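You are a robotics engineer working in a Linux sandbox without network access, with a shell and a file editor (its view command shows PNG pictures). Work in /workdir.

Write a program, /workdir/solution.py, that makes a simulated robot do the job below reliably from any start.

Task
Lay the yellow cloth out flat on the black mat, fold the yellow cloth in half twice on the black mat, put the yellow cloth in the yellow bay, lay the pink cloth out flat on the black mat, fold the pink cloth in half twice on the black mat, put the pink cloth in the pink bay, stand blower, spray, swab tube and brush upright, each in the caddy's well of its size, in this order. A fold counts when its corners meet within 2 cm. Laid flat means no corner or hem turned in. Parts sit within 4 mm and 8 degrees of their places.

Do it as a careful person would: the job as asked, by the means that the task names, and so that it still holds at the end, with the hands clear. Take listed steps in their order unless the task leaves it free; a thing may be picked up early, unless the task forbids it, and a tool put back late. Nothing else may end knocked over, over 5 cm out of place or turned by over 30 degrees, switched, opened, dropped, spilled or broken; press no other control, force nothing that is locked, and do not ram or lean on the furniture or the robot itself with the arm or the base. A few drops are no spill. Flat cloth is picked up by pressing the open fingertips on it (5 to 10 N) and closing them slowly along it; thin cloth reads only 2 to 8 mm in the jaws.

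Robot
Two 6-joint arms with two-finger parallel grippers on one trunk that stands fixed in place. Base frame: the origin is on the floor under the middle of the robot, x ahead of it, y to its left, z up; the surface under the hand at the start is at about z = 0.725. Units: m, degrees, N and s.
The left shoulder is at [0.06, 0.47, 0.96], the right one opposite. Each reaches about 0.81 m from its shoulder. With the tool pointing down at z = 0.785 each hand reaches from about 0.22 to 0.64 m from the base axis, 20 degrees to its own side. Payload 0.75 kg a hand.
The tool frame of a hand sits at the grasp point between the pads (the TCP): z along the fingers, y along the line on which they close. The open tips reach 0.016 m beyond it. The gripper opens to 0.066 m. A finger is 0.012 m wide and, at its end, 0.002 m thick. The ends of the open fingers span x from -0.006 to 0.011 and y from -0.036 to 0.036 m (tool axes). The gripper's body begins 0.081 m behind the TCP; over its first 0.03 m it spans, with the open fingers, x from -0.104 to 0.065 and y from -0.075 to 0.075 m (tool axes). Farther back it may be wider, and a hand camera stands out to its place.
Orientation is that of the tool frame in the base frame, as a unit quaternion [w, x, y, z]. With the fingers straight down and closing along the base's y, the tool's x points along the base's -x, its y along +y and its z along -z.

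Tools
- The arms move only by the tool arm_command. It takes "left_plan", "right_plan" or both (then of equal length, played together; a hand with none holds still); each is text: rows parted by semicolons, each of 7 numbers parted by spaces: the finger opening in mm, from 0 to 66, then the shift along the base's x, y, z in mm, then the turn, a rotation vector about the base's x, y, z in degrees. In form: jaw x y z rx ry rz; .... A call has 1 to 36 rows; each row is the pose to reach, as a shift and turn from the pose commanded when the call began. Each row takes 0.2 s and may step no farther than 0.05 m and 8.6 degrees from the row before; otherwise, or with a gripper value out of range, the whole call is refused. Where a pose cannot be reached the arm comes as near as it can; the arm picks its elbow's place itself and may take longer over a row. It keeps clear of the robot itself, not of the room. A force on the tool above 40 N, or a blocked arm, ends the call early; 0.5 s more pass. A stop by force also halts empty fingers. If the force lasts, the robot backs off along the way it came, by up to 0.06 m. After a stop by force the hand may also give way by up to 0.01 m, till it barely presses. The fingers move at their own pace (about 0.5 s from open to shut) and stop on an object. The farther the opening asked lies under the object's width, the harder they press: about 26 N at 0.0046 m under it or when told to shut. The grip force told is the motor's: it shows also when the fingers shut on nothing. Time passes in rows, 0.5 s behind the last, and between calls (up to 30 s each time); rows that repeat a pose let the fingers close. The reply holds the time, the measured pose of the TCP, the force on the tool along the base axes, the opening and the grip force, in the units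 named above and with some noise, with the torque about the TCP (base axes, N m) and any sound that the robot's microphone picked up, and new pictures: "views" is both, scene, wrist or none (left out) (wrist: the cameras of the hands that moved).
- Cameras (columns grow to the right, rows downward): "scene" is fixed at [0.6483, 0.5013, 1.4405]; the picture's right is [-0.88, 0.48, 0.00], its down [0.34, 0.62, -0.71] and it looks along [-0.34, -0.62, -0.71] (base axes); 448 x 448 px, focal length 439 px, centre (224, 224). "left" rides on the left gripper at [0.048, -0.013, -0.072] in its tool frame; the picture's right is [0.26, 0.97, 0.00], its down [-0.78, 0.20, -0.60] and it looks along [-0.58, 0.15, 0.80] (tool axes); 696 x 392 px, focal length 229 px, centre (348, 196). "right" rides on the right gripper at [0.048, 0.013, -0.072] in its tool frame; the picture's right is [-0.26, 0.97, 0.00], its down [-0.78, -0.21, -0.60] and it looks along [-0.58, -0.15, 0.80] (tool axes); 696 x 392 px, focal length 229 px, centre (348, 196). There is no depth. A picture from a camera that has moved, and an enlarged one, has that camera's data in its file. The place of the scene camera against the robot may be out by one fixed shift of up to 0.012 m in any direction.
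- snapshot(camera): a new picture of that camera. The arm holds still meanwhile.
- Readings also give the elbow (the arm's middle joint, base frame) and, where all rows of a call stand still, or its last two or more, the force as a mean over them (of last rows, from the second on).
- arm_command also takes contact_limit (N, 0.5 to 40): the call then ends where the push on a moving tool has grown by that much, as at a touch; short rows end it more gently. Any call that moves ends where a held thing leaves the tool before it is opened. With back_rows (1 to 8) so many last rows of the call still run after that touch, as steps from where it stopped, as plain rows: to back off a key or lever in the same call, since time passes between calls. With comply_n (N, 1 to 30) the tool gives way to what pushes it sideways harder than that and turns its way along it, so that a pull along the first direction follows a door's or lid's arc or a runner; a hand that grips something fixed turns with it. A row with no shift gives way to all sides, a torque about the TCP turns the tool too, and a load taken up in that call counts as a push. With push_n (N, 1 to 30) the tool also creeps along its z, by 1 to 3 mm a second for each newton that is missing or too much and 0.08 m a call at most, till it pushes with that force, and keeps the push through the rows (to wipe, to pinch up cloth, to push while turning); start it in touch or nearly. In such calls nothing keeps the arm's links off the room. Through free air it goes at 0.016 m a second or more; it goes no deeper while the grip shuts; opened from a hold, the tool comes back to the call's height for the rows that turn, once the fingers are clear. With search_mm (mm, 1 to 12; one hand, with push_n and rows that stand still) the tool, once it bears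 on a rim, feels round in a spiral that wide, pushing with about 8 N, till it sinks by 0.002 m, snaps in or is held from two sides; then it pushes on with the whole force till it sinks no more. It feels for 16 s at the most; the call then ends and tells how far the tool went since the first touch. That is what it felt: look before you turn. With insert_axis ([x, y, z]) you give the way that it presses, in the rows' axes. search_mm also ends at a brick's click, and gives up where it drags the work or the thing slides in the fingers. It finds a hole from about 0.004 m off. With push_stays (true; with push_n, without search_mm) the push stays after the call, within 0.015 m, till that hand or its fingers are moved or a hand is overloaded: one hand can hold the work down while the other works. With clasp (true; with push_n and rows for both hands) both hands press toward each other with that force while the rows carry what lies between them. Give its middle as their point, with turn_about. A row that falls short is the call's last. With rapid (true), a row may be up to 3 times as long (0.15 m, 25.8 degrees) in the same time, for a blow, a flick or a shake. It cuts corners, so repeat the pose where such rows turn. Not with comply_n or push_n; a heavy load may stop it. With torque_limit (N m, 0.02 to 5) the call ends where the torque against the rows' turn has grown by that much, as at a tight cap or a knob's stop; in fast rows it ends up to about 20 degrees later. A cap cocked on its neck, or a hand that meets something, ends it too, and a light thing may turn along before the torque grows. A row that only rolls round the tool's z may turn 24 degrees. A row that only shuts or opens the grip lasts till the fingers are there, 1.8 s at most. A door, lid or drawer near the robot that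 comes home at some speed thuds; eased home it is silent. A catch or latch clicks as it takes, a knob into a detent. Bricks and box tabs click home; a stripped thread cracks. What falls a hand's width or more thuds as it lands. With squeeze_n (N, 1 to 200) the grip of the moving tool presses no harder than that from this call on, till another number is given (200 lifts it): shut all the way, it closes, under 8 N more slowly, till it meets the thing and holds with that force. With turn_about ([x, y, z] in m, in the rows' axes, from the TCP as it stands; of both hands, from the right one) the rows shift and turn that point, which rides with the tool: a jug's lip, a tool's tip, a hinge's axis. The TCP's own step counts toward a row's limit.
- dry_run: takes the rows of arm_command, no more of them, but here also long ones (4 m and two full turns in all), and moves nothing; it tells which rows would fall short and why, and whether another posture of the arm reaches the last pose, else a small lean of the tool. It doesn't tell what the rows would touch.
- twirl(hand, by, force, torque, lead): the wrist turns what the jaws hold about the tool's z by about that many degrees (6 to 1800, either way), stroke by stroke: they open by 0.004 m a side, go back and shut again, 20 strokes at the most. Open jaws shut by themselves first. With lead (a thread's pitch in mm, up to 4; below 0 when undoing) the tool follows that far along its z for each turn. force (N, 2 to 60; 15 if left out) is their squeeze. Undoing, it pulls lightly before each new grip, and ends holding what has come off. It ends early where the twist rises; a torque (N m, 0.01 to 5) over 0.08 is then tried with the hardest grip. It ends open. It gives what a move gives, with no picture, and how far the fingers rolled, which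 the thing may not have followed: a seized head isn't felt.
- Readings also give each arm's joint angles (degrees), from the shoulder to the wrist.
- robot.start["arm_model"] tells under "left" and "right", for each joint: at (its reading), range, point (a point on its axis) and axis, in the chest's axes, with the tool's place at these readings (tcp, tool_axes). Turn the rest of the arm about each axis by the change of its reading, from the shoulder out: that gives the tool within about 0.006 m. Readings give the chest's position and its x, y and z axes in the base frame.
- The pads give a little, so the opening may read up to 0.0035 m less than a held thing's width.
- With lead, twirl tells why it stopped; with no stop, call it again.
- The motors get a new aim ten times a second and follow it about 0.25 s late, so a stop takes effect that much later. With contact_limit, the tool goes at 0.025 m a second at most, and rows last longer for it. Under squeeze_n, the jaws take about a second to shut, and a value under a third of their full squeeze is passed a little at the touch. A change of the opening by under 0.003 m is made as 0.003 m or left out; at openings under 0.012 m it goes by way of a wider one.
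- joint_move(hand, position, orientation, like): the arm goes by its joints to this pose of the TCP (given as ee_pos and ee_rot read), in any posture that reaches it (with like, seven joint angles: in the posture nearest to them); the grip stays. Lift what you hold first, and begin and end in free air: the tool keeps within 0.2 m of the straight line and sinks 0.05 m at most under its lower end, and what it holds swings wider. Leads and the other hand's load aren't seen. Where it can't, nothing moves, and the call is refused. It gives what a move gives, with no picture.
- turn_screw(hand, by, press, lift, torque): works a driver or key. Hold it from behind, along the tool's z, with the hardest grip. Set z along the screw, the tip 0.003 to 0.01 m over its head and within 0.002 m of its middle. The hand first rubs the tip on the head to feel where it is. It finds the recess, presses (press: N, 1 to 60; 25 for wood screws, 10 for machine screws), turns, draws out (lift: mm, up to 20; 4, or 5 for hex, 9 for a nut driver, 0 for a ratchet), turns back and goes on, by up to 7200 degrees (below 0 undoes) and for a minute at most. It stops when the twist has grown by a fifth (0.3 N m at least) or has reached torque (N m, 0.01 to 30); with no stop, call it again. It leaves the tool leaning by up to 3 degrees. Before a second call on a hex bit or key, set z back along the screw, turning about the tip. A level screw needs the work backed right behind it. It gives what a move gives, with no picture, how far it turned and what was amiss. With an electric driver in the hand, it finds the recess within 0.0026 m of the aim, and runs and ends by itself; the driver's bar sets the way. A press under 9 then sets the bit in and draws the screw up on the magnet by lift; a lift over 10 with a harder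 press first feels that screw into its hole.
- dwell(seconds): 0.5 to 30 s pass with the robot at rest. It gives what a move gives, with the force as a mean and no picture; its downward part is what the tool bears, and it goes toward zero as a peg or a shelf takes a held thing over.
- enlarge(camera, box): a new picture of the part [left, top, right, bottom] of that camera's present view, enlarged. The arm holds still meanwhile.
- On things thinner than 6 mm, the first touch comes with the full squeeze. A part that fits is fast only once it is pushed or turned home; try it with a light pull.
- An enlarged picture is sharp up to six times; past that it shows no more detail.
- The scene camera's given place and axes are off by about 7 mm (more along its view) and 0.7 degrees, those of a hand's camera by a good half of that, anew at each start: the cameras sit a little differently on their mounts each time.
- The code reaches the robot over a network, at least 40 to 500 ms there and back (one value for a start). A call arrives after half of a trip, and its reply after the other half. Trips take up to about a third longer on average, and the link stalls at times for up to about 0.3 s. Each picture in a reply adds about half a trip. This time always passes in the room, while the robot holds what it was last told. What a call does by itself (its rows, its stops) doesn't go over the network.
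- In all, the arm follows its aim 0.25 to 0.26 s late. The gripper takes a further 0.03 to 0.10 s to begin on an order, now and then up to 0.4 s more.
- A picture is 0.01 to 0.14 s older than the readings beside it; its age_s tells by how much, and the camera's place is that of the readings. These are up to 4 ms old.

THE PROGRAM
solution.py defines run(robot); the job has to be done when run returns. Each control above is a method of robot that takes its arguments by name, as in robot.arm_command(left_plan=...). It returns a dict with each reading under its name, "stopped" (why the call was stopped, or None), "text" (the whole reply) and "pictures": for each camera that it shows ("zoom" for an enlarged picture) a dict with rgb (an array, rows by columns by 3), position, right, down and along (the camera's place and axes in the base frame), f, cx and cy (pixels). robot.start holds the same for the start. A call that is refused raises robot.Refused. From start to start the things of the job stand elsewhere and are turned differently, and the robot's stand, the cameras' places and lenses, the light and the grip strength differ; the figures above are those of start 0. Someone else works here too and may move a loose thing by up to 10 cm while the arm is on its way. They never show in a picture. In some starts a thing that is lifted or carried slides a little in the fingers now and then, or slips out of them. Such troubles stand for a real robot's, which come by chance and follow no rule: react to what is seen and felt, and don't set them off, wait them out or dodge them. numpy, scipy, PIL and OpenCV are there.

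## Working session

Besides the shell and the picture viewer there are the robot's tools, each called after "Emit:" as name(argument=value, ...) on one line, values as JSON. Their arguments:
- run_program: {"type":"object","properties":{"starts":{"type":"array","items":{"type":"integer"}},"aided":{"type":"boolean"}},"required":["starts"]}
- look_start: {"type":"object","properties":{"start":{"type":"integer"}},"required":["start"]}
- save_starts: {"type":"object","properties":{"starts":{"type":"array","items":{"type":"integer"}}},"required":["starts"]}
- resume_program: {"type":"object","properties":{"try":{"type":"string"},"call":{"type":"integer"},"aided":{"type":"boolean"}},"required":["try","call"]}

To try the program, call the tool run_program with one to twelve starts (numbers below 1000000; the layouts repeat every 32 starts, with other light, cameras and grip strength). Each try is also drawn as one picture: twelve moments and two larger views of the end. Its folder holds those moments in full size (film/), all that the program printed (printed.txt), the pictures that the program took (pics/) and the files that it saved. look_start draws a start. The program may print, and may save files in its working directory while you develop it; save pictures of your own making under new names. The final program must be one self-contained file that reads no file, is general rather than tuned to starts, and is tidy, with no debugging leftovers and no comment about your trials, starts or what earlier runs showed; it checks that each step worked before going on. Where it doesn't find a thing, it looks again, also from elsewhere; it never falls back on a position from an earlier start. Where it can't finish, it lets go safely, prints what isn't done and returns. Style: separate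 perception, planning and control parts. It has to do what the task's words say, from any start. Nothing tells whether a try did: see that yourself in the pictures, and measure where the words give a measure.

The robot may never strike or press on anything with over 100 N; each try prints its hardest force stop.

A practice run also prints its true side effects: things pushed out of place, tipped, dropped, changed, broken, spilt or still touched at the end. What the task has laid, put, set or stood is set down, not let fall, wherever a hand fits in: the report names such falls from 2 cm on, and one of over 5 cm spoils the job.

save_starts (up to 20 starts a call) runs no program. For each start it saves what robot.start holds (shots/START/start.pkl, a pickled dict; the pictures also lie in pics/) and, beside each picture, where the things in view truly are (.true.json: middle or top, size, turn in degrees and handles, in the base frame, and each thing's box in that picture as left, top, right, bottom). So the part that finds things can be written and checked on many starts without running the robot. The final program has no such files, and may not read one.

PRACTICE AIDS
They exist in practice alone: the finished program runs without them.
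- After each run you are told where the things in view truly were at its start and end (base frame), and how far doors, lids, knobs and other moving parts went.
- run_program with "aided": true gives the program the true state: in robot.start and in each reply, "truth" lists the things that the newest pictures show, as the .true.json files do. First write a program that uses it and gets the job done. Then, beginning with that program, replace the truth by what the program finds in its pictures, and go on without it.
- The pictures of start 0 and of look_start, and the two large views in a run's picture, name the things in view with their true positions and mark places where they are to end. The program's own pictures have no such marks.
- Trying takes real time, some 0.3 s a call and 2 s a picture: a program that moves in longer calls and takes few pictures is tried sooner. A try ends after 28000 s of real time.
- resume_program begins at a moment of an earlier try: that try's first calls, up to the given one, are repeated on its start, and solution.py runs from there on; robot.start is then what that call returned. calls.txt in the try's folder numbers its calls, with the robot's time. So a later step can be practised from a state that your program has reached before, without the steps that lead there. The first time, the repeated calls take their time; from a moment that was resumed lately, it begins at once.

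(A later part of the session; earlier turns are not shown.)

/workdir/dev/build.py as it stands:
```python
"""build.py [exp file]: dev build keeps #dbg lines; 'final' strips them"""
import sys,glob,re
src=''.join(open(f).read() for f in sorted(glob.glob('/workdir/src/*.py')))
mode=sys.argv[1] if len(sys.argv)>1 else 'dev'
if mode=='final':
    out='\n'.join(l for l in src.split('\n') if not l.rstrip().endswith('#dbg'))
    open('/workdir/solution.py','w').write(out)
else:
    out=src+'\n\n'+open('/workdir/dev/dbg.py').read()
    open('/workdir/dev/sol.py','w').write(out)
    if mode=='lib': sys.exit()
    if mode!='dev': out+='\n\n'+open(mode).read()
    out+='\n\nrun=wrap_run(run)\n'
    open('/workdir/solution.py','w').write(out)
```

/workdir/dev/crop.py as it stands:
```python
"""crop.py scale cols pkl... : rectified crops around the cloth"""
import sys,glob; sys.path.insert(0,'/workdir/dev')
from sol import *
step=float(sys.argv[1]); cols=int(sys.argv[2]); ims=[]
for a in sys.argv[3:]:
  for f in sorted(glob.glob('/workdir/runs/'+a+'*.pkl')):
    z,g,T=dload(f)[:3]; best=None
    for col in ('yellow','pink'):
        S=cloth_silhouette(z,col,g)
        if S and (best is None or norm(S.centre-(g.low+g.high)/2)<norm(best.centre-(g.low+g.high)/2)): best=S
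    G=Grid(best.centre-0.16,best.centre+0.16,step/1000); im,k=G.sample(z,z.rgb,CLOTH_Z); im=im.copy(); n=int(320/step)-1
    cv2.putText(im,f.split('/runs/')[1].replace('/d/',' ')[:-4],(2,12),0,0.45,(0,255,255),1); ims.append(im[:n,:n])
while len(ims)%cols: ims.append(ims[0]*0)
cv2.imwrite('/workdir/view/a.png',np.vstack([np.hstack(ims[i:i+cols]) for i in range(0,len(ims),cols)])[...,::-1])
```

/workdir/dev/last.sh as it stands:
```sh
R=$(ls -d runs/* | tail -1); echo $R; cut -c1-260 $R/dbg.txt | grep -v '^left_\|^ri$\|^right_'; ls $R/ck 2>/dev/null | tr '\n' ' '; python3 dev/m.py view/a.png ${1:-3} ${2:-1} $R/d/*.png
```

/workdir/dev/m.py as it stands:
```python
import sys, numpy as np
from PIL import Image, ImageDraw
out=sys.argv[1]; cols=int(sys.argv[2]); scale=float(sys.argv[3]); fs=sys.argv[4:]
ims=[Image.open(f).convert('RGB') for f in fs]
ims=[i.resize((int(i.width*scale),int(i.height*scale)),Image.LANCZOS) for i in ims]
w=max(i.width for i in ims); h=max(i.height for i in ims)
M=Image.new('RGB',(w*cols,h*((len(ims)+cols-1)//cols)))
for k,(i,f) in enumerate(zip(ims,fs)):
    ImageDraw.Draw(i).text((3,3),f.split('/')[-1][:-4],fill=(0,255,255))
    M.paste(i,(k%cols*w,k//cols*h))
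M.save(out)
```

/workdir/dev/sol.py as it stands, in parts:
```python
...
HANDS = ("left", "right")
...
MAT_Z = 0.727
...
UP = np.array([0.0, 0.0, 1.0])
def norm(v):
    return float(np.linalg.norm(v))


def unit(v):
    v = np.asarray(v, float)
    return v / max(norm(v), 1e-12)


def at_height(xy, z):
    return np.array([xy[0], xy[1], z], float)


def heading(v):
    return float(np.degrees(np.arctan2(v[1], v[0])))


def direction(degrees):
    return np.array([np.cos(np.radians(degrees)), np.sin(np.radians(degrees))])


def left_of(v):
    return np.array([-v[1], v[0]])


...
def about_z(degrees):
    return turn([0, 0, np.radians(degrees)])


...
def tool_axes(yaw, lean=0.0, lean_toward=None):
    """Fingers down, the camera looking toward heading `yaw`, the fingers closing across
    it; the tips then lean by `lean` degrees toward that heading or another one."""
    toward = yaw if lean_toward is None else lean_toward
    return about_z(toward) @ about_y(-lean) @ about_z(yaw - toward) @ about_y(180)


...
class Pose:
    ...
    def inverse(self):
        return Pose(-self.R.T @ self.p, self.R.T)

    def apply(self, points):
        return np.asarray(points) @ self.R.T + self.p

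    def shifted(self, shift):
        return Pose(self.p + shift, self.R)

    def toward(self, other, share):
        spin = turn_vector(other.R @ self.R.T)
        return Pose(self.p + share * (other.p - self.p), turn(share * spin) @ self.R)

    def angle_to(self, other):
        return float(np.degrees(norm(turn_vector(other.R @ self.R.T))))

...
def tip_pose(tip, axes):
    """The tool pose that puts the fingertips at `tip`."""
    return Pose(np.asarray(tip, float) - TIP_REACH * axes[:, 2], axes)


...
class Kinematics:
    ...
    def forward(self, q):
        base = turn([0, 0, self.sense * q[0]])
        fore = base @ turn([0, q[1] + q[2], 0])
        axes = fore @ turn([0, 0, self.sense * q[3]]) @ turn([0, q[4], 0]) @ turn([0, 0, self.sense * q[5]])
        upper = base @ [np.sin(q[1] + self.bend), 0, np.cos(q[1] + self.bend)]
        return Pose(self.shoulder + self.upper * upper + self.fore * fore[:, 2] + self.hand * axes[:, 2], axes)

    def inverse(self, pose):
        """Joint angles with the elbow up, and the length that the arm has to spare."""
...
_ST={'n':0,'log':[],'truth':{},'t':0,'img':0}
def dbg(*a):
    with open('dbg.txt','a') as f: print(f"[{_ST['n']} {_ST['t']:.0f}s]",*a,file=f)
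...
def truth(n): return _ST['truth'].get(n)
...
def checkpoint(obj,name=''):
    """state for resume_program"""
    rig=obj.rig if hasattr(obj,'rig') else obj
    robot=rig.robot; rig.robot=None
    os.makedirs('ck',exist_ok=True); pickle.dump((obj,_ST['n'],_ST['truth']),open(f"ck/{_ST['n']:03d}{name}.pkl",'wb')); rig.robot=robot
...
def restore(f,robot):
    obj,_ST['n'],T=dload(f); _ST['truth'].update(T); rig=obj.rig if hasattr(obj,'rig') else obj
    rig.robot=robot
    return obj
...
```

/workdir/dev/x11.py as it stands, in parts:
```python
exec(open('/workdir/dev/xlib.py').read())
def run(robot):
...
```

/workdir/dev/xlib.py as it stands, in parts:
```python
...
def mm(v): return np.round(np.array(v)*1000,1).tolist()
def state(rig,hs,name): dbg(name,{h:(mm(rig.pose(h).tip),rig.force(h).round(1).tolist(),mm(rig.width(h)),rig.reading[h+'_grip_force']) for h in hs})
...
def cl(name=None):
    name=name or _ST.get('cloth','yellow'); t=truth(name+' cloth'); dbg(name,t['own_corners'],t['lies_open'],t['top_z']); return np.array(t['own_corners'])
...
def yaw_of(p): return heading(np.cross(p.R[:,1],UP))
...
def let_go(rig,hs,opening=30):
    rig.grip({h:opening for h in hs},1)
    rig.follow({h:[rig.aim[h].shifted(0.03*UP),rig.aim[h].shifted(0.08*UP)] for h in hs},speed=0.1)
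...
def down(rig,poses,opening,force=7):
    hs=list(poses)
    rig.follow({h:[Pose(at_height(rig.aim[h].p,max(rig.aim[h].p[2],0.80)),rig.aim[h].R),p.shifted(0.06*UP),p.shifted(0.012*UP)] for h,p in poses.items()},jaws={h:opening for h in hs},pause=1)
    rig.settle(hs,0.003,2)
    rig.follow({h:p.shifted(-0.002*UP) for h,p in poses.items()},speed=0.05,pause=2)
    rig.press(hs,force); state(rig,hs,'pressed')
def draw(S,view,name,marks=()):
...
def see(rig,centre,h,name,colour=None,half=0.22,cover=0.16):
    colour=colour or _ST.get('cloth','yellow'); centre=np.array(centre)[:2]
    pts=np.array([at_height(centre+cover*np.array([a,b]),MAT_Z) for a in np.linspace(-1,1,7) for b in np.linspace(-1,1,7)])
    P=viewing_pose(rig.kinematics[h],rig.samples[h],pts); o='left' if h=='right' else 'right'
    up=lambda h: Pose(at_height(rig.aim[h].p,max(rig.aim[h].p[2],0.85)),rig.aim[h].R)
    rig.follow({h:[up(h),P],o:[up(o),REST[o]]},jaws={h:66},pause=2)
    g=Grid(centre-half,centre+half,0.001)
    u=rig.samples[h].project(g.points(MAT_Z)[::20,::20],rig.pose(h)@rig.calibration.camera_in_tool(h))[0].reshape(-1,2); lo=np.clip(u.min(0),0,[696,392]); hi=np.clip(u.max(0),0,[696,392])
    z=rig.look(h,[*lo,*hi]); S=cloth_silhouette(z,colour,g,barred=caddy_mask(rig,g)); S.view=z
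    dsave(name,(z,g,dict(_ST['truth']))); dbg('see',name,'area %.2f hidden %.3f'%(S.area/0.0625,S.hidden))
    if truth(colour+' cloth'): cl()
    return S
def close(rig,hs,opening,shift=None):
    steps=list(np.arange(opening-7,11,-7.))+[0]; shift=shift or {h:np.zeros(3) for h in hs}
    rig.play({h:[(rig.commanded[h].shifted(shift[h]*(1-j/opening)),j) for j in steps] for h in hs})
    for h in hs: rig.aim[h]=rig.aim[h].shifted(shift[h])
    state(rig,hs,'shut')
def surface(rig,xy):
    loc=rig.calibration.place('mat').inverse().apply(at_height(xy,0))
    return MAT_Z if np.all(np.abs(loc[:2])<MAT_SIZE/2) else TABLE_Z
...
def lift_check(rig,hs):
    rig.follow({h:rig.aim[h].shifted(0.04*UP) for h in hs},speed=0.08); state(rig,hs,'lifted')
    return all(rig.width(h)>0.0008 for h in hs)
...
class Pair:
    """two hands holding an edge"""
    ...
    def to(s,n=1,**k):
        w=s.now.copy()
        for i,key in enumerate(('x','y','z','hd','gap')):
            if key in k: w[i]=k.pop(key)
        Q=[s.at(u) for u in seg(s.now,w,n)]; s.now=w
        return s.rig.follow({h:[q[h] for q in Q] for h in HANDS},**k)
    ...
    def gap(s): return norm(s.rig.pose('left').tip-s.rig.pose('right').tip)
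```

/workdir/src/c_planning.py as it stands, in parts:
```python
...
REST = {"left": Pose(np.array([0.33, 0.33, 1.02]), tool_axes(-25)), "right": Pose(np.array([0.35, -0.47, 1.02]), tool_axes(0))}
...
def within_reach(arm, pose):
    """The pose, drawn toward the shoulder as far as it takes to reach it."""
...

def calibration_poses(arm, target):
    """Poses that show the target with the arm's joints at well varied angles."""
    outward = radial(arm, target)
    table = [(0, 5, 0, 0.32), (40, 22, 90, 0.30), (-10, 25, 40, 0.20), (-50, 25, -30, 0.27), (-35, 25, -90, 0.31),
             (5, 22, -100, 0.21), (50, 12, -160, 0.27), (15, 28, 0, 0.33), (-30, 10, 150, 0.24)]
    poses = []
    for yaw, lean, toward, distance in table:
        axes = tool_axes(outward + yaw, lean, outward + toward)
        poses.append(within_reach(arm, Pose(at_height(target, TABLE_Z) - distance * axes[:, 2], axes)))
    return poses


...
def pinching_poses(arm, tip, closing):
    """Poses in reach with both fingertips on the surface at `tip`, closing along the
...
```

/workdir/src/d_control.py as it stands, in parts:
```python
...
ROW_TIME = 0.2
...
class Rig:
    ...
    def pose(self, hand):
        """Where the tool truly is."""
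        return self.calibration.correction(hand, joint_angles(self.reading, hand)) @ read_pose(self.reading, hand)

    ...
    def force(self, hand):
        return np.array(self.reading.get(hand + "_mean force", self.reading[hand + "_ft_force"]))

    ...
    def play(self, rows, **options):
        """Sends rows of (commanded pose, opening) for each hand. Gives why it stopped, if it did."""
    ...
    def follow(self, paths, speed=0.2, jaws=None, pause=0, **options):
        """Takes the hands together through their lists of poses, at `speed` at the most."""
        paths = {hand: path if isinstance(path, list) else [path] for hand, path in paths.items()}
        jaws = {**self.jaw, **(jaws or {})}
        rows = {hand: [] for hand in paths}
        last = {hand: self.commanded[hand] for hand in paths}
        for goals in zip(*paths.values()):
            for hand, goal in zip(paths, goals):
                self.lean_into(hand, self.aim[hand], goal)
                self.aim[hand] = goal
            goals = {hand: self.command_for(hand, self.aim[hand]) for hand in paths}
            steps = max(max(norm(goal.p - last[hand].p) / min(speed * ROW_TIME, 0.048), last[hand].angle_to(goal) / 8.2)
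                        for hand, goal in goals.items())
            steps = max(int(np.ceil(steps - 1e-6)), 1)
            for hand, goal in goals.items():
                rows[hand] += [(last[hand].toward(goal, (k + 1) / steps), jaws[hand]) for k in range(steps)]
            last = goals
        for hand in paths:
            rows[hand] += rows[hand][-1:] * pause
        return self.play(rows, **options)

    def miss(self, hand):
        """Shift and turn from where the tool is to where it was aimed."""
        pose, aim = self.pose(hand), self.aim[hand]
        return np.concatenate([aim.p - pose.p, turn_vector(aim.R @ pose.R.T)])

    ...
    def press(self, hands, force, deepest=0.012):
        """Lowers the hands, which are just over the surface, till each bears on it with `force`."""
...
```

Emit:
resume_program(try="014_start200", call=97, aided=true)

```text
start 200: the program ran to its end; ended at 219 s after 31 calls; force stops 0; side effects: none; picture: runs/015_start200/film.png
truly, at the start (base frame, m): yellow cloth middle [0.483, 0.14, 0.74], its own corners [[0.381, 0.099, 0.726], [0.451, 0.147, 0.726], [0.557, 0.076, 0.727], [0.478, 0.23, 0.727]], 29% lying open; black mat top [0.45, -0.1, 0.727], turned -90.0 degrees; yellow bay top [0.396, -0.37, 0.729], turned -90.0 degrees; pink cloth middle [0.42, 0.264, 0.741], its own corners [[0.429, 0.337, 0.726], [0.504, 0.282, 0.726], [0.403, 0.32, 0.729], [0.329, 0.294, 0.726]], 27% lying open; pink bay top [0.564, -0.37, 0.729], turned -90.0 degrees; air blower middle [0.302, -0.55, 0.777], turned -26.0 degrees; screen spray middle [0.397, -0.565, 0.777], turned 86.0 degrees; swab tube middle [0.486, -0.576, 0.764], turned -156.0 degrees; dusting brush middle [0.591, -0.569, 0.769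], turned -117.0 degrees; cleaning caddy middle [0.48, -0.395, 0.739], turned -90.0 degrees
truly, at the end (base frame, m): yellow cloth middle [0.495, -0.035, 0.734], its own corners [[0.392, 0.09, 0.726], [0.393, -0.14, 0.738], [0.601, -0.164, 0.737], [0.598, 0.074, 0.735]], 74% lying open; black mat top [0.45, -0.1, 0.727], turned -90.0 degrees; yellow bay top [0.396, -0.37, 0.729], turned -90.0 degrees; pink cloth middle [0.42, 0.263, 0.741], its own corners [[0.429, 0.337, 0.726], [0.506, 0.282, 0.726], [0.404, 0.322, 0.729], [0.329, 0.294, 0.726]], 27% lying open; pink bay top [0.564, -0.37, 0.729], turned -90.0 degrees; air blower middle [0.302, -0.55, 0.777], turned -26.0 degrees; screen spray middle [0.397, -0.565, 0.777], turned 86.0 degrees; swab tube middle [0.486, -0.576, 0.764], turned -156.0 degrees; dusting brush middle [0.591, -0.569, 0.769], turned -117.0 degrees; array drive middle [0.365, 0.473, 0.783], turned -90.0 degrees; array drive middle [0.365, 0.501, 0.783], turned -90.0 degrees; array drive middle [0.365, 0.529, 0.783], turned -90.0 degrees; array drive middle [0.365, 0.557, 0.783], turned -90.0 degrees; drive rack middle [0.365, 0.515, 0.74], turned -90.0 degrees
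```

```bash
cd /workdir; sh dev/last.sh 4 0.7 | cut -c1-200
```

```text
runs/015_start200
[103 191s] pressed {'left': ([500.9, 32.1, 731.3], [0.9, 0.3, 7.7], 45.0, 0.1), 'right': ([503.0, -157.5, 732.8], [-4.2, -2.1, 6.2], 44.2, 0.1)}
[106 194s] shut {'left': ([500.3, 31.8, 731.5], [-1.3, 1.3, 5.6], 2.2, 33.1), 'right': ([505.7, -157.8, 732.6], [-1.8, -0.6, 4.4], 2.4, 33.3)}
[109 196s] lifted {'left': ([496.3, 34.5, 759.0], [0.0, -0.2, -2.1], 2.2, 33.0), 'right': ([504.3, -159.5, 763.7], [0.4, 0.3, -1.7], 2.4, 33.1)}
[110 199s] yellow [[0.403, 0.115, 0.834], [0.393, -0.127, 0.826], [0.416, -0.145, 1.02], [0.418, 0.084, 1.036]] 0.16 1.047
[110 199s] hang {'left': ([406.8, 60.7, 1032.1], [-0.1, 0.0, -1.6], 2.2, 33.2), 'right': ([407.4, -122.8, 1030.4], [-0.4, -0.2, -1.5], 2.4, 33.3)}
[113 200s] gap 208.0 194.1 [[1.8, -2.7, 0.6], [2.5, 3.0, 1.0]] [0.0022, 0.0024]
[113 200s] yellow [[0.397, 0.115, 0.834], [0.403, -0.128, 0.829], [0.414, -0.15, 1.023], [0.416, 0.089, 1.037]] 0.12 1.048
[114 202s] gap 220.0 204.3 [[3.2, -4.3, 1.3], [2.8, 3.2, 1.0]] [0.0022, 0.0024]
[114 202s] yellow [[0.387, 0.112, 0.833], [0.402, -0.131, 0.829], [0.412, -0.155, 1.023], [0.417, 0.094, 1.037]] 0.11 1.047
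[115 203s] gap 232.0 207.7 [[3.0, -6.5, 1.1], [2.4, 5.4, 1.1]] [0.0022, 0.0024]
[115 203s] yellow [[0.385, 0.111, 0.833], [0.396, -0.132, 0.829], [0.41, -0.156, 1.024], [0.413, 0.096, 1.036]] 0.12 1.045
[116 204s] gap 244.0 209.8 [[3.4, -9.0, 1.2], [2.6, 8.2, 1.4]] [0.0022, 0.0024]
[116 204s] yellow [[0.385, 0.111, 0.832], [0.393, -0.132, 0.83], [0.406, -0.156, 1.024], [0.41, 0.097, 1.036]] 0.11 1.046
[117 205s] gap 256.0 212.0 [[3.5, -12.0, 1.2], [2.5, 11.5, 1.0]] [0.0022, 0.0024]
[117 205s] yellow [[0.384, 0.11, 0.832], [0.389, -0.133, 0.83], [0.403, -0.156, 1.025], [0.407, 0.098, 1.036]] 0.11 1.045
[118 206s] gap 268.0 213.7 [[3.4, -15.8, 0.8], [2.8, 15.3, 1.3]] [0.0022, 0.0024]
[118 206s] yellow [[0.398, 0.108, 0.833], [0.38, -0.133, 0.832], [0.399, -0.156, 1.026], [0.403, 0.098, 1.037]] 0.11 1.046
[121 209s] yellow [[0.287, 0.112, 0.811], [0.28, -0.129, 0.809], [0.315, -0.151, 1.001], [0.316, 0.091, 1.014]] 0.13 1.027
[122 213s] yellow [[0.393, 0.09, 0.726], [0.393, -0.14, 0.738], [0.586, -0.174, 0.73], [0.587, 0.073, 0.74]] 0.72 0.753
[122 213s] laid {'left': ([577.0, 49.0, 737.1], [0.4, -1.6, 0.4], 2.2, 32.8), 'right': ([578.8, -150.4, 738.8], [-4.4, -2.9, 0.6], 2.4, 33.0)}
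[128 219s] see flat area 0.83 hidden 0.000
[128 219s] yellow [[0.392, 0.09, 0.726], [0.393, -0.14, 0.738], [0.601, -0.164, 0.737], [0.598, 0.074, 0.735]] 0.74 0.753
[128 219s] real time 75 cpu 1
109.pkl 112.pkl 128.pkl 
```

View /workdir/view/a.png

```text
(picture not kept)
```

```bash
cd /workdir; python3 dev/crop.py 0.5 1 '015_start200/d/128'; python3 - <<'E'
import pickle
for n,name,k,rep,t in pickle.load(open('/workdir/runs/015_start200/log.pkl','rb')):
    T=rep.get('truth'); T=T.get('things') if isinstance(T,dict) else T
    for t in T or []:
        if t['name']=='yellow cloth' and n>120: print(n,t['own_corners'],t['lies_open'],t['top_z'])
E
```

```text
121 [[0.287, 0.112, 0.811], [0.28, -0.129, 0.809], [0.315, -0.151, 1.001], [0.316, 0.091, 1.014]] 0.13 1.027
122 [[0.393, 0.09, 0.726], [0.393, -0.14, 0.738], [0.586, -0.174, 0.73], [0.587, 0.073, 0.74]] 0.72 0.753
123 [[0.393, 0.09, 0.726], [0.393, -0.141, 0.738], [0.586, -0.174, 0.73], [0.587, 0.073, 0.74]] 0.72 0.753
124 [[0.393, 0.09, 0.726], [0.393, -0.141, 0.738], [0.586, -0.174, 0.73], [0.587, 0.073, 0.74]] 0.72 0.753
125 [[0.392, 0.09, 0.726], [0.393, -0.14, 0.738], [0.601, -0.164, 0.737], [0.596, 0.074, 0.736]] 0.74 0.753
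126 [[0.392, 0.09, 0.726], [0.393, -0.14, 0.738], [0.601, -0.164, 0.737], [0.598, 0.074, 0.735]] 0.74 0.753
127 [[0.392, 0.09, 0.726], [0.393, -0.14, 0.738], [0.601, -0.164, 0.737], [0.598, 0.074, 0.735]] 0.74 0.753
128 [[0.392, 0.09, 0.726], [0.393, -0.14, 0.738], [0.601, -0.164, 0.737], [0.598, 0.074, 0.735]] 0.74 0.753
```

View /workdir/view/a.png

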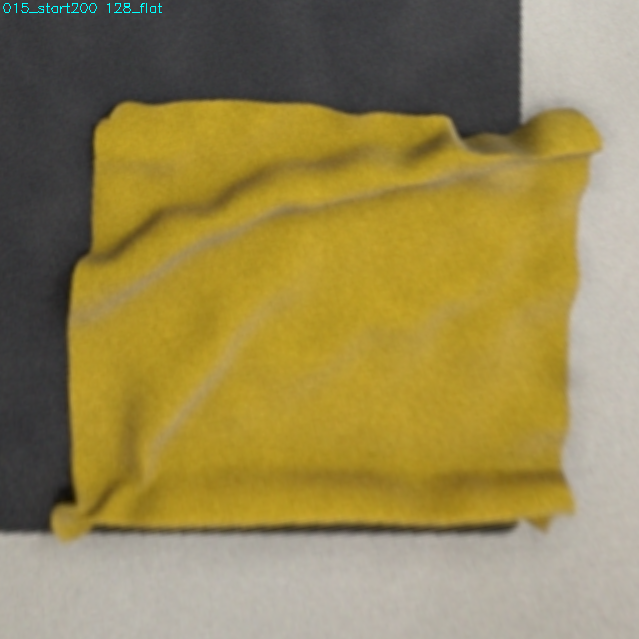

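```bash
cd /workdir; python3 - <<'E'
p='/workdir/src/d_control.py'; s=open(p).read()
s=s.replace('''    def miss(self, hand):''','''    def travel(self, goals, over=0.84, **options):
        """Takes empty hands to their goals: up to the height `over`, across by the joints,
        so that no wrist runs into its end, and down."""
        paths = {}
        for hand, goal in goals.items():
            start, end = (pose.shifted(max(0.0, over - pose.tip[2]) * UP) for pose in (self.aim[hand], goal))
            paths[hand] = joint_path(self.kinematics[hand], start, end) + [goal]
        return self.follow(paths, speed=0.24, **options)

    def miss(self, hand):''')
s=s.replace('''            steps = max(max(norm(goal.p - last[hand].p) / min(speed * ROW_TIME, 0.048), last[hand].angle_to(goal) / 8.2)
                        for hand, goal in goals.items())
            steps = max(int(np.ceil(steps - 1e-6)), 1)
            for hand, goal in goals.items():
                rows[hand] += [(last[hand].toward(goal, (k + 1) / steps), jaws[hand]) for k in range(steps)]
            last = goals
        for hand in paths:
            rows[hand] += rows[hand][-1:] * pause
''','''            lengths.append(lengths[-1] + 1e-6 + max(
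                max(norm(goal.p - marks[hand][-1].p) / min(speed * ROW_TIME, 0.048), marks[hand][-1].angle_to(goal) / 8.2)
                for hand, goal in goals.items()))
            for hand, goal in goals.items():
                marks[hand].append(goal)
        count = int(np.ceil(lengths[-1]))
        shares = np.interp(np.linspace(0, lengths[-1], count + 1)[1:], lengths, np.arange(len(lengths)))
        legs = np.minimum(shares.astype(int), len(lengths) - 2)
        rows = {hand: [(poses[leg].toward(poses[leg + 1], share - leg), jaws[hand]) for leg, share in zip(legs, shares)]
                + [(poses[-1], jaws[hand])] * pause for hand, poses in marks.items()}
''')
s=s.replace('''        rows = {hand: [] for hand in paths}
        last = {hand: self.commanded[hand] for hand in paths}
''','''        marks, lengths = {hand: [self.commanded[hand]] for hand in paths}, [0.0]
''')
open(p,'w').write(s)
p='/workdir/src/c_planning.py'; s=open(p).read()
s=s.replace('''def calibration_poses''','''def joint_path(arm, start, end, count=8):
    """Poses on the way on which the joints turn evenly, never lower than its ends."""
    start, end = within_reach(arm, start), within_reach(arm, end)
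    first, last = arm.inverse(start)[0], arm.inverse(end)[0]
    poses = [arm.forward(first + share * (last - first)) for share in np.linspace(0, 1, count)]
    return [pose.shifted(max(0.0, min(start.tip[2], end.tip[2]) - pose.tip[2]) * UP) for pose in poses]


# The hand as balls (x, y, z in the tool frame, radius).
HAND_BALLS = np.array([(0, 0, -0.01, 0.03), (0, -0.025, -0.055, 0.03), (0, 0.025, -0.055, 0.03), (0, -0.05, -0.1, 0.035),
                       (0, 0.05, -0.1, 0.035), (-0.075, 0, -0.105, 0.038), (-0.03, 0, -0.11, 0.04), (0.04, 0, -0.09, 0.03),
                       (0, 0, -0.15, 0.045), (0, 0, -0.21, 0.045)])


def hands_gap(one, other):
    """The least distance between two hands at these poses."""
    apart = np.linalg.norm(one.apply(HAND_BALLS[:, :3])[:, None] - other.apply(HAND_BALLS[:, :3]), axis=2)
    return float((apart - HAND_BALLS[:, 3] - HAND_BALLS[:, 3:]).min())


def calibration_poses''')
open(p,'w').write(s)
p='/workdir/dev/xlib.py'; s=open(p).read()
s=s.replace('''    up=lambda h: Pose(at_height(rig.aim[h].p,max(rig.aim[h].p[2],0.85)),rig.aim[h].R)
    rig.follow({h:[up(h),P],o:[up(o),REST[o]]},jaws={h:66},pause=2)''','''    rig.travel({h:P,o:REST[o]},jaws={h:66},pause=2)''')
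s=s.replace('''    rig.follow({h:[Pose(at_height(rig.aim[h].p,max(rig.aim[h].p[2],0.80)),rig.aim[h].R),p.shifted(0.06*UP),p.shifted(0.012*UP)] for h,p in poses.items()},jaws={h:opening for h in hs},pause=1)''',
'''    if len(hs)==2: dbg('hands gap',mm(hands_gap(*poses.values())))
    rig.travel({h:p.shifted(0.014*UP) for h,p in poses.items()},over=0.80,jaws={h:opening for h in hs},pause=1)''')
open(p,'w').write(s)
E
cat >> dev/xlib.py <<'E'
def runno(): return int(os.getcwd().split('/')[-1][:3])
def tc(rig):
    """true corners in my frame"""
    c=np.array(truth(_ST.get('cloth','yellow')+' cloth')['own_corners']); m=truth('black mat')['top']
    x,y,a=rig.calibration.values['mat','place']
    return (c[:,:2]-m[:2])@about_z(np.degrees(a))[:2,:2].T+[x,y]
def edge_pinch(rig,A,B,kind,opening,m,inset=0.015,least=0,z=None):
    """A left corner, B right corner; n toward the body"""
    poses={}; drift={}
    for h,p,u,n in (('left',A[0],unit(B[0]-A[0]),A[1]),('right',B[0],unit(A[0]-B[0]),B[1])):
        w=opening/2000
        if kind=='diag': xy=p+unit(u+n)*(w+m); clo=heading(u-n); dr=(u+n)*w*0.707
        if kind=='hem': xy=p+u*inset+n*(w+m); clo=heading(n); dr=n*w
        if kind=='par': xy=p+n*inset+u*(w+m); clo=heading(u); dr=u*w
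        tip=at_height(xy,z or surface(rig,xy)); P=pinching_poses(rig.kinematics[h],tip,clo)
        if not P: dbg('no grip',h,xy); return None
        q=P[0][1]; lean=np.degrees(np.arccos(-q.R[2,2]))
        if lean<least: q=tip_pose(tip,tool_axes(yaw_of(q),least))
        poses[h]=q; drift[h]=at_height(dr,0); dbg(h,'grip',xy,'yaw %.0f lean %.0f'%(yaw_of(q),max(lean,least)))
    return poses,drift
def side(rig,near):
    c=tc(rig); o=np.argsort(c[:,0]); e=o[:2] if near else o[2:]; e=e[np.argsort(-c[e,1])]
    n=left_of(unit(c[e[1]]-c[e[0]])); n=n if n@(c.mean(0)-c[e[0]])>0 else -n
    return (c[e[0]],n),(c[e[1]],n)
def tauten(rig,p,want=10):
    for k in range(8):
        d=direction(p.now[3]); pull=(rig.force('right')-rig.force('left'))[:2]@d
        if k and pull>want: break
        p.to(gap=p.now[4]+0.012,speed=0.05,pause=1)
    dbg('taut',k,mm(p.now[4]),mm(p.gap()),round(pull,1)); p.now[4]=p.gap()
E
cat > dev/x12.py <<'E'
exec(open('/workdir/dev/xlib.py').read())
def cycle(rig,near,kind,opening,m,rel):
    dbg('CYCLE',near,kind,opening,m,rel)
    G=edge_pinch(rig,*side(rig,near),kind,opening,m,least=12 if kind=='hem' else 0)
    if not G: return
    down(rig,G[0],opening); close(rig,HANDS,opening,G[1])
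    if not lift_check(rig,HANDS): let_go(rig,HANDS,45)
    else:
        p=Pair(rig,lean=12 if kind=='hem' else 0); xs,xe=(0.60,0.32) if near else (0.28,0.56)
        p.to(4,x=(xs+0.45)/2,y=-0.04,z=0.99,hd=90); tauten(rig,p)
        p.to(2,x=xs,z=0.975,gap=p.now[4]-0.006,pause=3); cl()
        p.to(8,x=xe,y=-0.05,z=MAT_Z+0.012,speed=0.15,pause=1); cl(); state(rig,HANDS,'laid')
        if rel=='air': let_go(rig,HANDS,opening)
        if rel=='press':
            Q={}
            for h in HANDS:
                tip=at_height(rig.aim[h].tip,MAT_Z-0.002); P=pinching_poses(rig.kinematics[h],tip,yaw_of(rig.aim[h])+90); q=P[0][1]
                Q[h]=tip_pose(tip,tool_axes(yaw_of(q),12)) if kind=='hem' and P[0][0]<16 else q
            rig.follow(Q,speed=0.05,pause=1); rig.press(HANDS,5)
            rig.play({h:[(rig.commanded[h].shifted(-G[1][h]*j/opening),j) for j in np.linspace(0,opening,6)[2:]] for h in HANDS})
            for h in HANDS: rig.aim[h]=rig.aim[h].shifted(-G[1][h])
            rig.follow({h:rig.aim[h].shifted(0.06*UP) for h in HANDS},speed=0.1)
    S=see(rig,(0.44,-0.05),'right','flat'); draw(S,S.view,'flat'); checkpoint(rig)
def run(robot):
    rig=restore('/workdir/runs/015_start200/ck/128.pkl',robot)
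    plans=[[('diag',45,0.003,'air'),('diag',45,0.003,'press'),('diag',35,0.003,'air')],[('hem',36,-0.008,'air'),('hem',40,0.006,'press'),('par',40,0.0,'air')]][runno()%2]
    near=True
    for pl in plans: cycle(rig,near,*pl); near=not near
E
python3 dev/build.py dev/x12.py
```

```text
(no output)
```

Emit:
resume_program(try="015_start200", call=128, aided=true)

```text
start 200: the program ran to its end; ended at 281 s after 40 calls; force stops 0; side effects: none; picture: runs/016_start200/film.png
truly, at the start (base frame, m): yellow cloth middle [0.483, 0.14, 0.74], its own corners [[0.381, 0.099, 0.726], [0.451, 0.147, 0.726], [0.557, 0.076, 0.727], [0.478, 0.23, 0.727]], 29% lying open; black mat top [0.45, -0.1, 0.727], turned -90.0 degrees; yellow bay top [0.396, -0.37, 0.729], turned -90.0 degrees; pink cloth middle [0.42, 0.264, 0.741], its own corners [[0.429, 0.337, 0.726], [0.504, 0.282, 0.726], [0.403, 0.32, 0.729], [0.329, 0.294, 0.726]], 27% lying open; pink bay top [0.564, -0.37, 0.729], turned -90.0 degrees; air blower middle [0.302, -0.55, 0.777], turned -26.0 degrees; screen spray middle [0.397, -0.565, 0.777], turned 86.0 degrees; swab tube middle [0.486, -0.576, 0.764], turned -156.0 degrees; dusting brush middle [0.591, -0.569, 0.769], turned -117.0 degrees; cleaning caddy middle [0.48, -0.395, 0.739], turned -90.0 degrees
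truly, at the end (base frame, m): yellow cloth middle [0.413, -0.057, 0.734], its own corners [[0.298, 0.053, 0.729], [0.308, -0.158, 0.741], [0.529, -0.18, 0.735], [0.521, 0.068, 0.739]], 80% lying open; black mat top [0.45, -0.1, 0.727], turned -90.0 degrees; yellow bay top [0.396, -0.37, 0.729], turned -90.0 degrees; pink cloth middle [0.42, 0.263, 0.741], its own corners [[0.429, 0.337, 0.726], [0.506, 0.282, 0.726], [0.404, 0.322, 0.729], [0.329, 0.294, 0.726]], 27% lying open; pink bay top [0.564, -0.37, 0.729], turned -90.0 degrees; air blower middle [0.302, -0.55, 0.777], turned -26.0 degrees; screen spray middle [0.397, -0.565, 0.777], turned 86.0 degrees; swab tube middle [0.486, -0.576, 0.764], turned -156.0 degrees; dusting brush middle [0.591, -0.569, 0.769], turned -117.0 degrees; array drive middle [0.365, 0.473, 0.783], turned -90.0 degrees; array drive middle [0.365, 0.501, 0.783], turned -90.0 degrees; array drive middle [0.365, 0.529, 0.783], turned -90.0 degrees; array drive middle [0.365, 0.557, 0.783], turned -90.0 degrees; memory module middle [0.484, 0.459, 0.748], turned -90.0 degrees; drive rack middle [0.365, 0.515, 0.74], turned -90.0 degrees; boot stick middle [0.52, 0.458, 0.753], turned -90.0 degrees
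```

Emit:
resume_program(try="015_start200", call=128, aided=true)

```text
start 200: the program ran to its end; ended at 318 s after 64 calls; force stops 0; side effects: none; picture: runs/017_start200/film.png
truly, at the start (base frame, m): yellow cloth middle [0.483, 0.14, 0.74], its own corners [[0.381, 0.099, 0.726], [0.451, 0.147, 0.726], [0.557, 0.076, 0.727], [0.478, 0.23, 0.727]], 29% lying open; black mat top [0.45, -0.1, 0.727], turned -90.0 degrees; yellow bay top [0.396, -0.37, 0.729], turned -90.0 degrees; pink cloth middle [0.42, 0.264, 0.741], its own corners [[0.429, 0.337, 0.726], [0.504, 0.282, 0.726], [0.403, 0.32, 0.729], [0.329, 0.294, 0.726]], 27% lying open; pink bay top [0.564, -0.37, 0.729], turned -90.0 degrees; air blower middle [0.302, -0.55, 0.777], turned -26.0 degrees; screen spray middle [0.397, -0.565, 0.777], turned 86.0 degrees; swab tube middle [0.486, -0.576, 0.764], turned -156.0 degrees; dusting brush middle [0.591, -0.569, 0.769], turned -117.0 degrees; cleaning caddy middle [0.48, -0.395, 0.739], turned -90.0 degrees
truly, at the end (base frame, m): yellow cloth middle [0.427, -0.054, 0.729], its own corners [[0.302, 0.061, 0.73], [0.306, -0.175, 0.731], [0.551, -0.181, 0.732], [0.545, 0.07, 0.738]], 97% lying open; black mat top [0.45, -0.1, 0.727], turned -90.0 degrees; yellow bay top [0.396, -0.37, 0.729], turned -90.0 degrees; pink cloth middle [0.42, 0.263, 0.741], its own corners [[0.429, 0.337, 0.726], [0.506, 0.282, 0.726], [0.404, 0.322, 0.729], [0.329, 0.294, 0.726]], 27% lying open; pink bay top [0.564, -0.37, 0.729], turned -90.0 degrees; air blower middle [0.302, -0.55, 0.777], turned -26.0 degrees; screen spray middle [0.397, -0.565, 0.777], turned 86.0 degrees; swab tube middle [0.486, -0.576, 0.764],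 turned -156.0 degrees; dusting brush middle [0.591, -0.569, 0.769], turned -117.0 degrees; array drive middle [0.365, 0.473, 0.783], turned -90.0 degrees; array drive middle [0.365, 0.501, 0.783], turned -90.0 degrees; array drive middle [0.365, 0.529, 0.783], turned -90.0 degrees; array drive middle [0.365, 0.557, 0.783], turned -90.0 degrees; memory module middle [0.484, 0.459, 0.748], turned -90.0 degrees; drive rack middle [0.365, 0.515, 0.74], turned -90.0 degrees; boot stick middle [0.52, 0.458, 0.753], turned -90.0 degrees
```

```bash
cd /workdir; python3 dev/runs.py '01[67]' 'CYCLE|lifted|yellow|grip|rror|STOP|real|taut|gap|see' x | cut -c1-170; python3 dev/crop.py 0.7 3 '016_start200/d/' '017_start200/d/'
```

```text
== 016_start200
[128 0s] CYCLE True diag 45 0.003 air
[128 0s] left grip [0.4127 0.0737] yaw -45 lean 0
[128 0s] right grip [ 0.4136 -0.1203] yaw 45 lean 0
[128 0s] hands gap 11.9
[136 232s] lifted {left: ([422.8, 63.6, 754.3], [-4.2, 5.0, -2.8], 2.2, 30.2), right: ([440.0, -113.6, 761.6], [2.7, -3.9, -1.0], 2.0, 33.0)}
[142 239s] taut 5 222.1 188.4 16.5
[143 241s] yellow [[0.584, 0.065, 0.952], [0.581, -0.138, 0.965], [0.598, -0.154, 0.76], [0.621, 0.089, 0.79]] 0.12 0.992
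[144 244s] yellow [[0.302, 0.063, 0.738], [0.303, -0.155, 0.744], [0.535, -0.173, 0.732], [0.515, 0.076, 0.74]] 0.78 0.761
[148 250s] see flat area 0.86 hidden 0.000
[148 250s] yellow [[0.296, 0.06, 0.729], [0.299, -0.152, 0.736], [0.535, -0.173, 0.734], [0.515, 0.076, 0.74]] 0.8 0.758
[148 250s] CYCLE False diag 45 0.003 press
[148 250s] no grip left [0.5011 0.0582]
[148 250s] CYCLE True diag 35 0.003 air
[148 250s] left grip [0.3133 0.0474] yaw -44 lean 0
[148 250s] right grip [ 0.3159 -0.1357] yaw 46 lean 0
[148 250s] hands gap 1.0
[157 263s] lifted {left: ([335.7, 43.2, 759.9], [-1.5, 9.6, 0.3], 2.2, 33.3), right: ([335.8, -142.5, 763.2], [0.1, -9.8, -3.7], 2.8, 10.9)}
[162 270s] taut 4 206.3 186.4 11.9
[163 272s] yellow [[0.588, 0.059, 0.952], [0.59, -0.151, 0.958], [0.614, -0.16, 0.769], [0.618, 0.083, 0.795]] 0.15 0.992
[164 276s] yellow [[0.306, 0.058, 0.74], [0.313, -0.167, 0.74], [0.529, -0.18, 0.735], [0.521, 0.068, 0.739]] 0.76 0.764
[168 281s] see flat area 0.84 hidden 0.000
[168 281s] yellow [[0.298, 0.053, 0.729], [0.308, -0.158, 0.741], [0.529, -0.18, 0.735], [0.521, 0.068, 0.739]] 0.8 0.757
[168 281s] real time 151 cpu 2
== 017_start200
[128 0s] CYCLE True hem 36 -0.008 air
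[128 0s] left grip [0.4047 0.0767] yaw -90 lean 12
[128 0s] right grip [ 0.4055 -0.1233] yaw 90 lean 12
[128 0s] hands gap 27.6
[138 234s] lifted {left: ([415.6, 76.3, 759.2], [-0.7, 0.1, -1.7], 2.8, 4.4), right: ([418.4, -120.5, 765.8], [-0.2, 0.1, -1.3], 6.8, 10.6)}
[144 241s] taut 5 260.0 237.3 11.3
[145 243s] yellow [[0.593, 0.089, 0.969], [0.591, -0.154, 0.974], [0.585, -0.143, 0.736], [0.61, 0.098, 0.765]] 0.11 0.98
[146 247s] yellow [[0.316, 0.081, 0.75], [0.315, -0.167, 0.751], [0.547, -0.155, 0.736], [0.523, 0.094, 0.737]] 0.91 0.76
[150 252s] see flat area 1.00 hidden 0.000
[150 252s] yellow [[0.306, 0.088, 0.731], [0.297, -0.158, 0.738], [0.547, -0.155, 0.736], [0.523, 0.094, 0.737]] 0.94 0.747
[150 252s] CYCLE False hem 40 0.006 press
[150 252s] left grip [0.5012 0.0782] yaw -85 lean 12
[150 252s] right grip [ 0.5223 -0.141 ] yaw 95 lean 12
[150 252s] hands gap 47.8
[158 264s] lifted {left: ([481.7, 74.6, 757.6], [-0.5, -0.7, -1.0], 2.6, 7.7), right: ([505.3, -144.8, 763.4], [1.3, 1.0, -0.7], 3.2, 10.6)}
[161 268s] taut 2 244.2 228.0 10.9
[162 270s] yellow [[0.315, 0.09, 0.783], [0.301, -0.158, 0.769], [0.295, -0.165, 0.966], [0.305, 0.073, 0.972]] 0.15 0.99
[163 274s] yellow [[0.359, 0.078, 0.726], [0.353, -0.172, 0.738], [0.568, -0.178, 0.728], [0.575, 0.061, 0.729]] 0.84 0.749
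[173 288s] see flat area 0.98 hidden 0.000
[173 288s] yellow [[0.359, 0.08, 0.726], [0.358, -0.171, 0.738], [0.604, -0.172, 0.731], [0.602, 0.062, 0.734]] 0.89 0.75
[173 288s] CYCLE True par 40 0.0 air
[173 288s] left grip [0.3766 0.0616] yaw -0 lean 0
[173 288s] right grip [ 0.3757 -0.1494] yaw -0 lean 0
[173 288s] hands gap 41.0
[180 298s] lifted {left: ([377.5, 46.3, 758.0], [0.0, 0.0, -0.8], 2.6, 9.1), right: ([378.7, -132.6, 767.1], [0.8, 0.4, -1.9], 2.2, 17.2)}
[186 307s] taut 5 231.0 211.2 12.1
[187 308s] yellow [[0.592, 0.058, 0.959], [0.595, -0.151, 0.957], [0.594, -0.17, 0.768], [0.605, 0.079, 0.766]] 0.19 0.982
[188 312s] yellow [[0.306, 0.053, 0.738], [0.314, -0.168, 0.733], [0.551, -0.181, 0.732], [0.546, 0.071, 0.739]] 0.95 0.754
[192 318s] see flat area 1.04 hidden 0.000
[192 318s] yellow [[0.302, 0.061, 0.73], [0.306, -0.175, 0.731], [0.551, -0.181, 0.732], [0.545, 0.07, 0.738]] 0.97 0.741
[192 318s] real time 218 cpu 3
```

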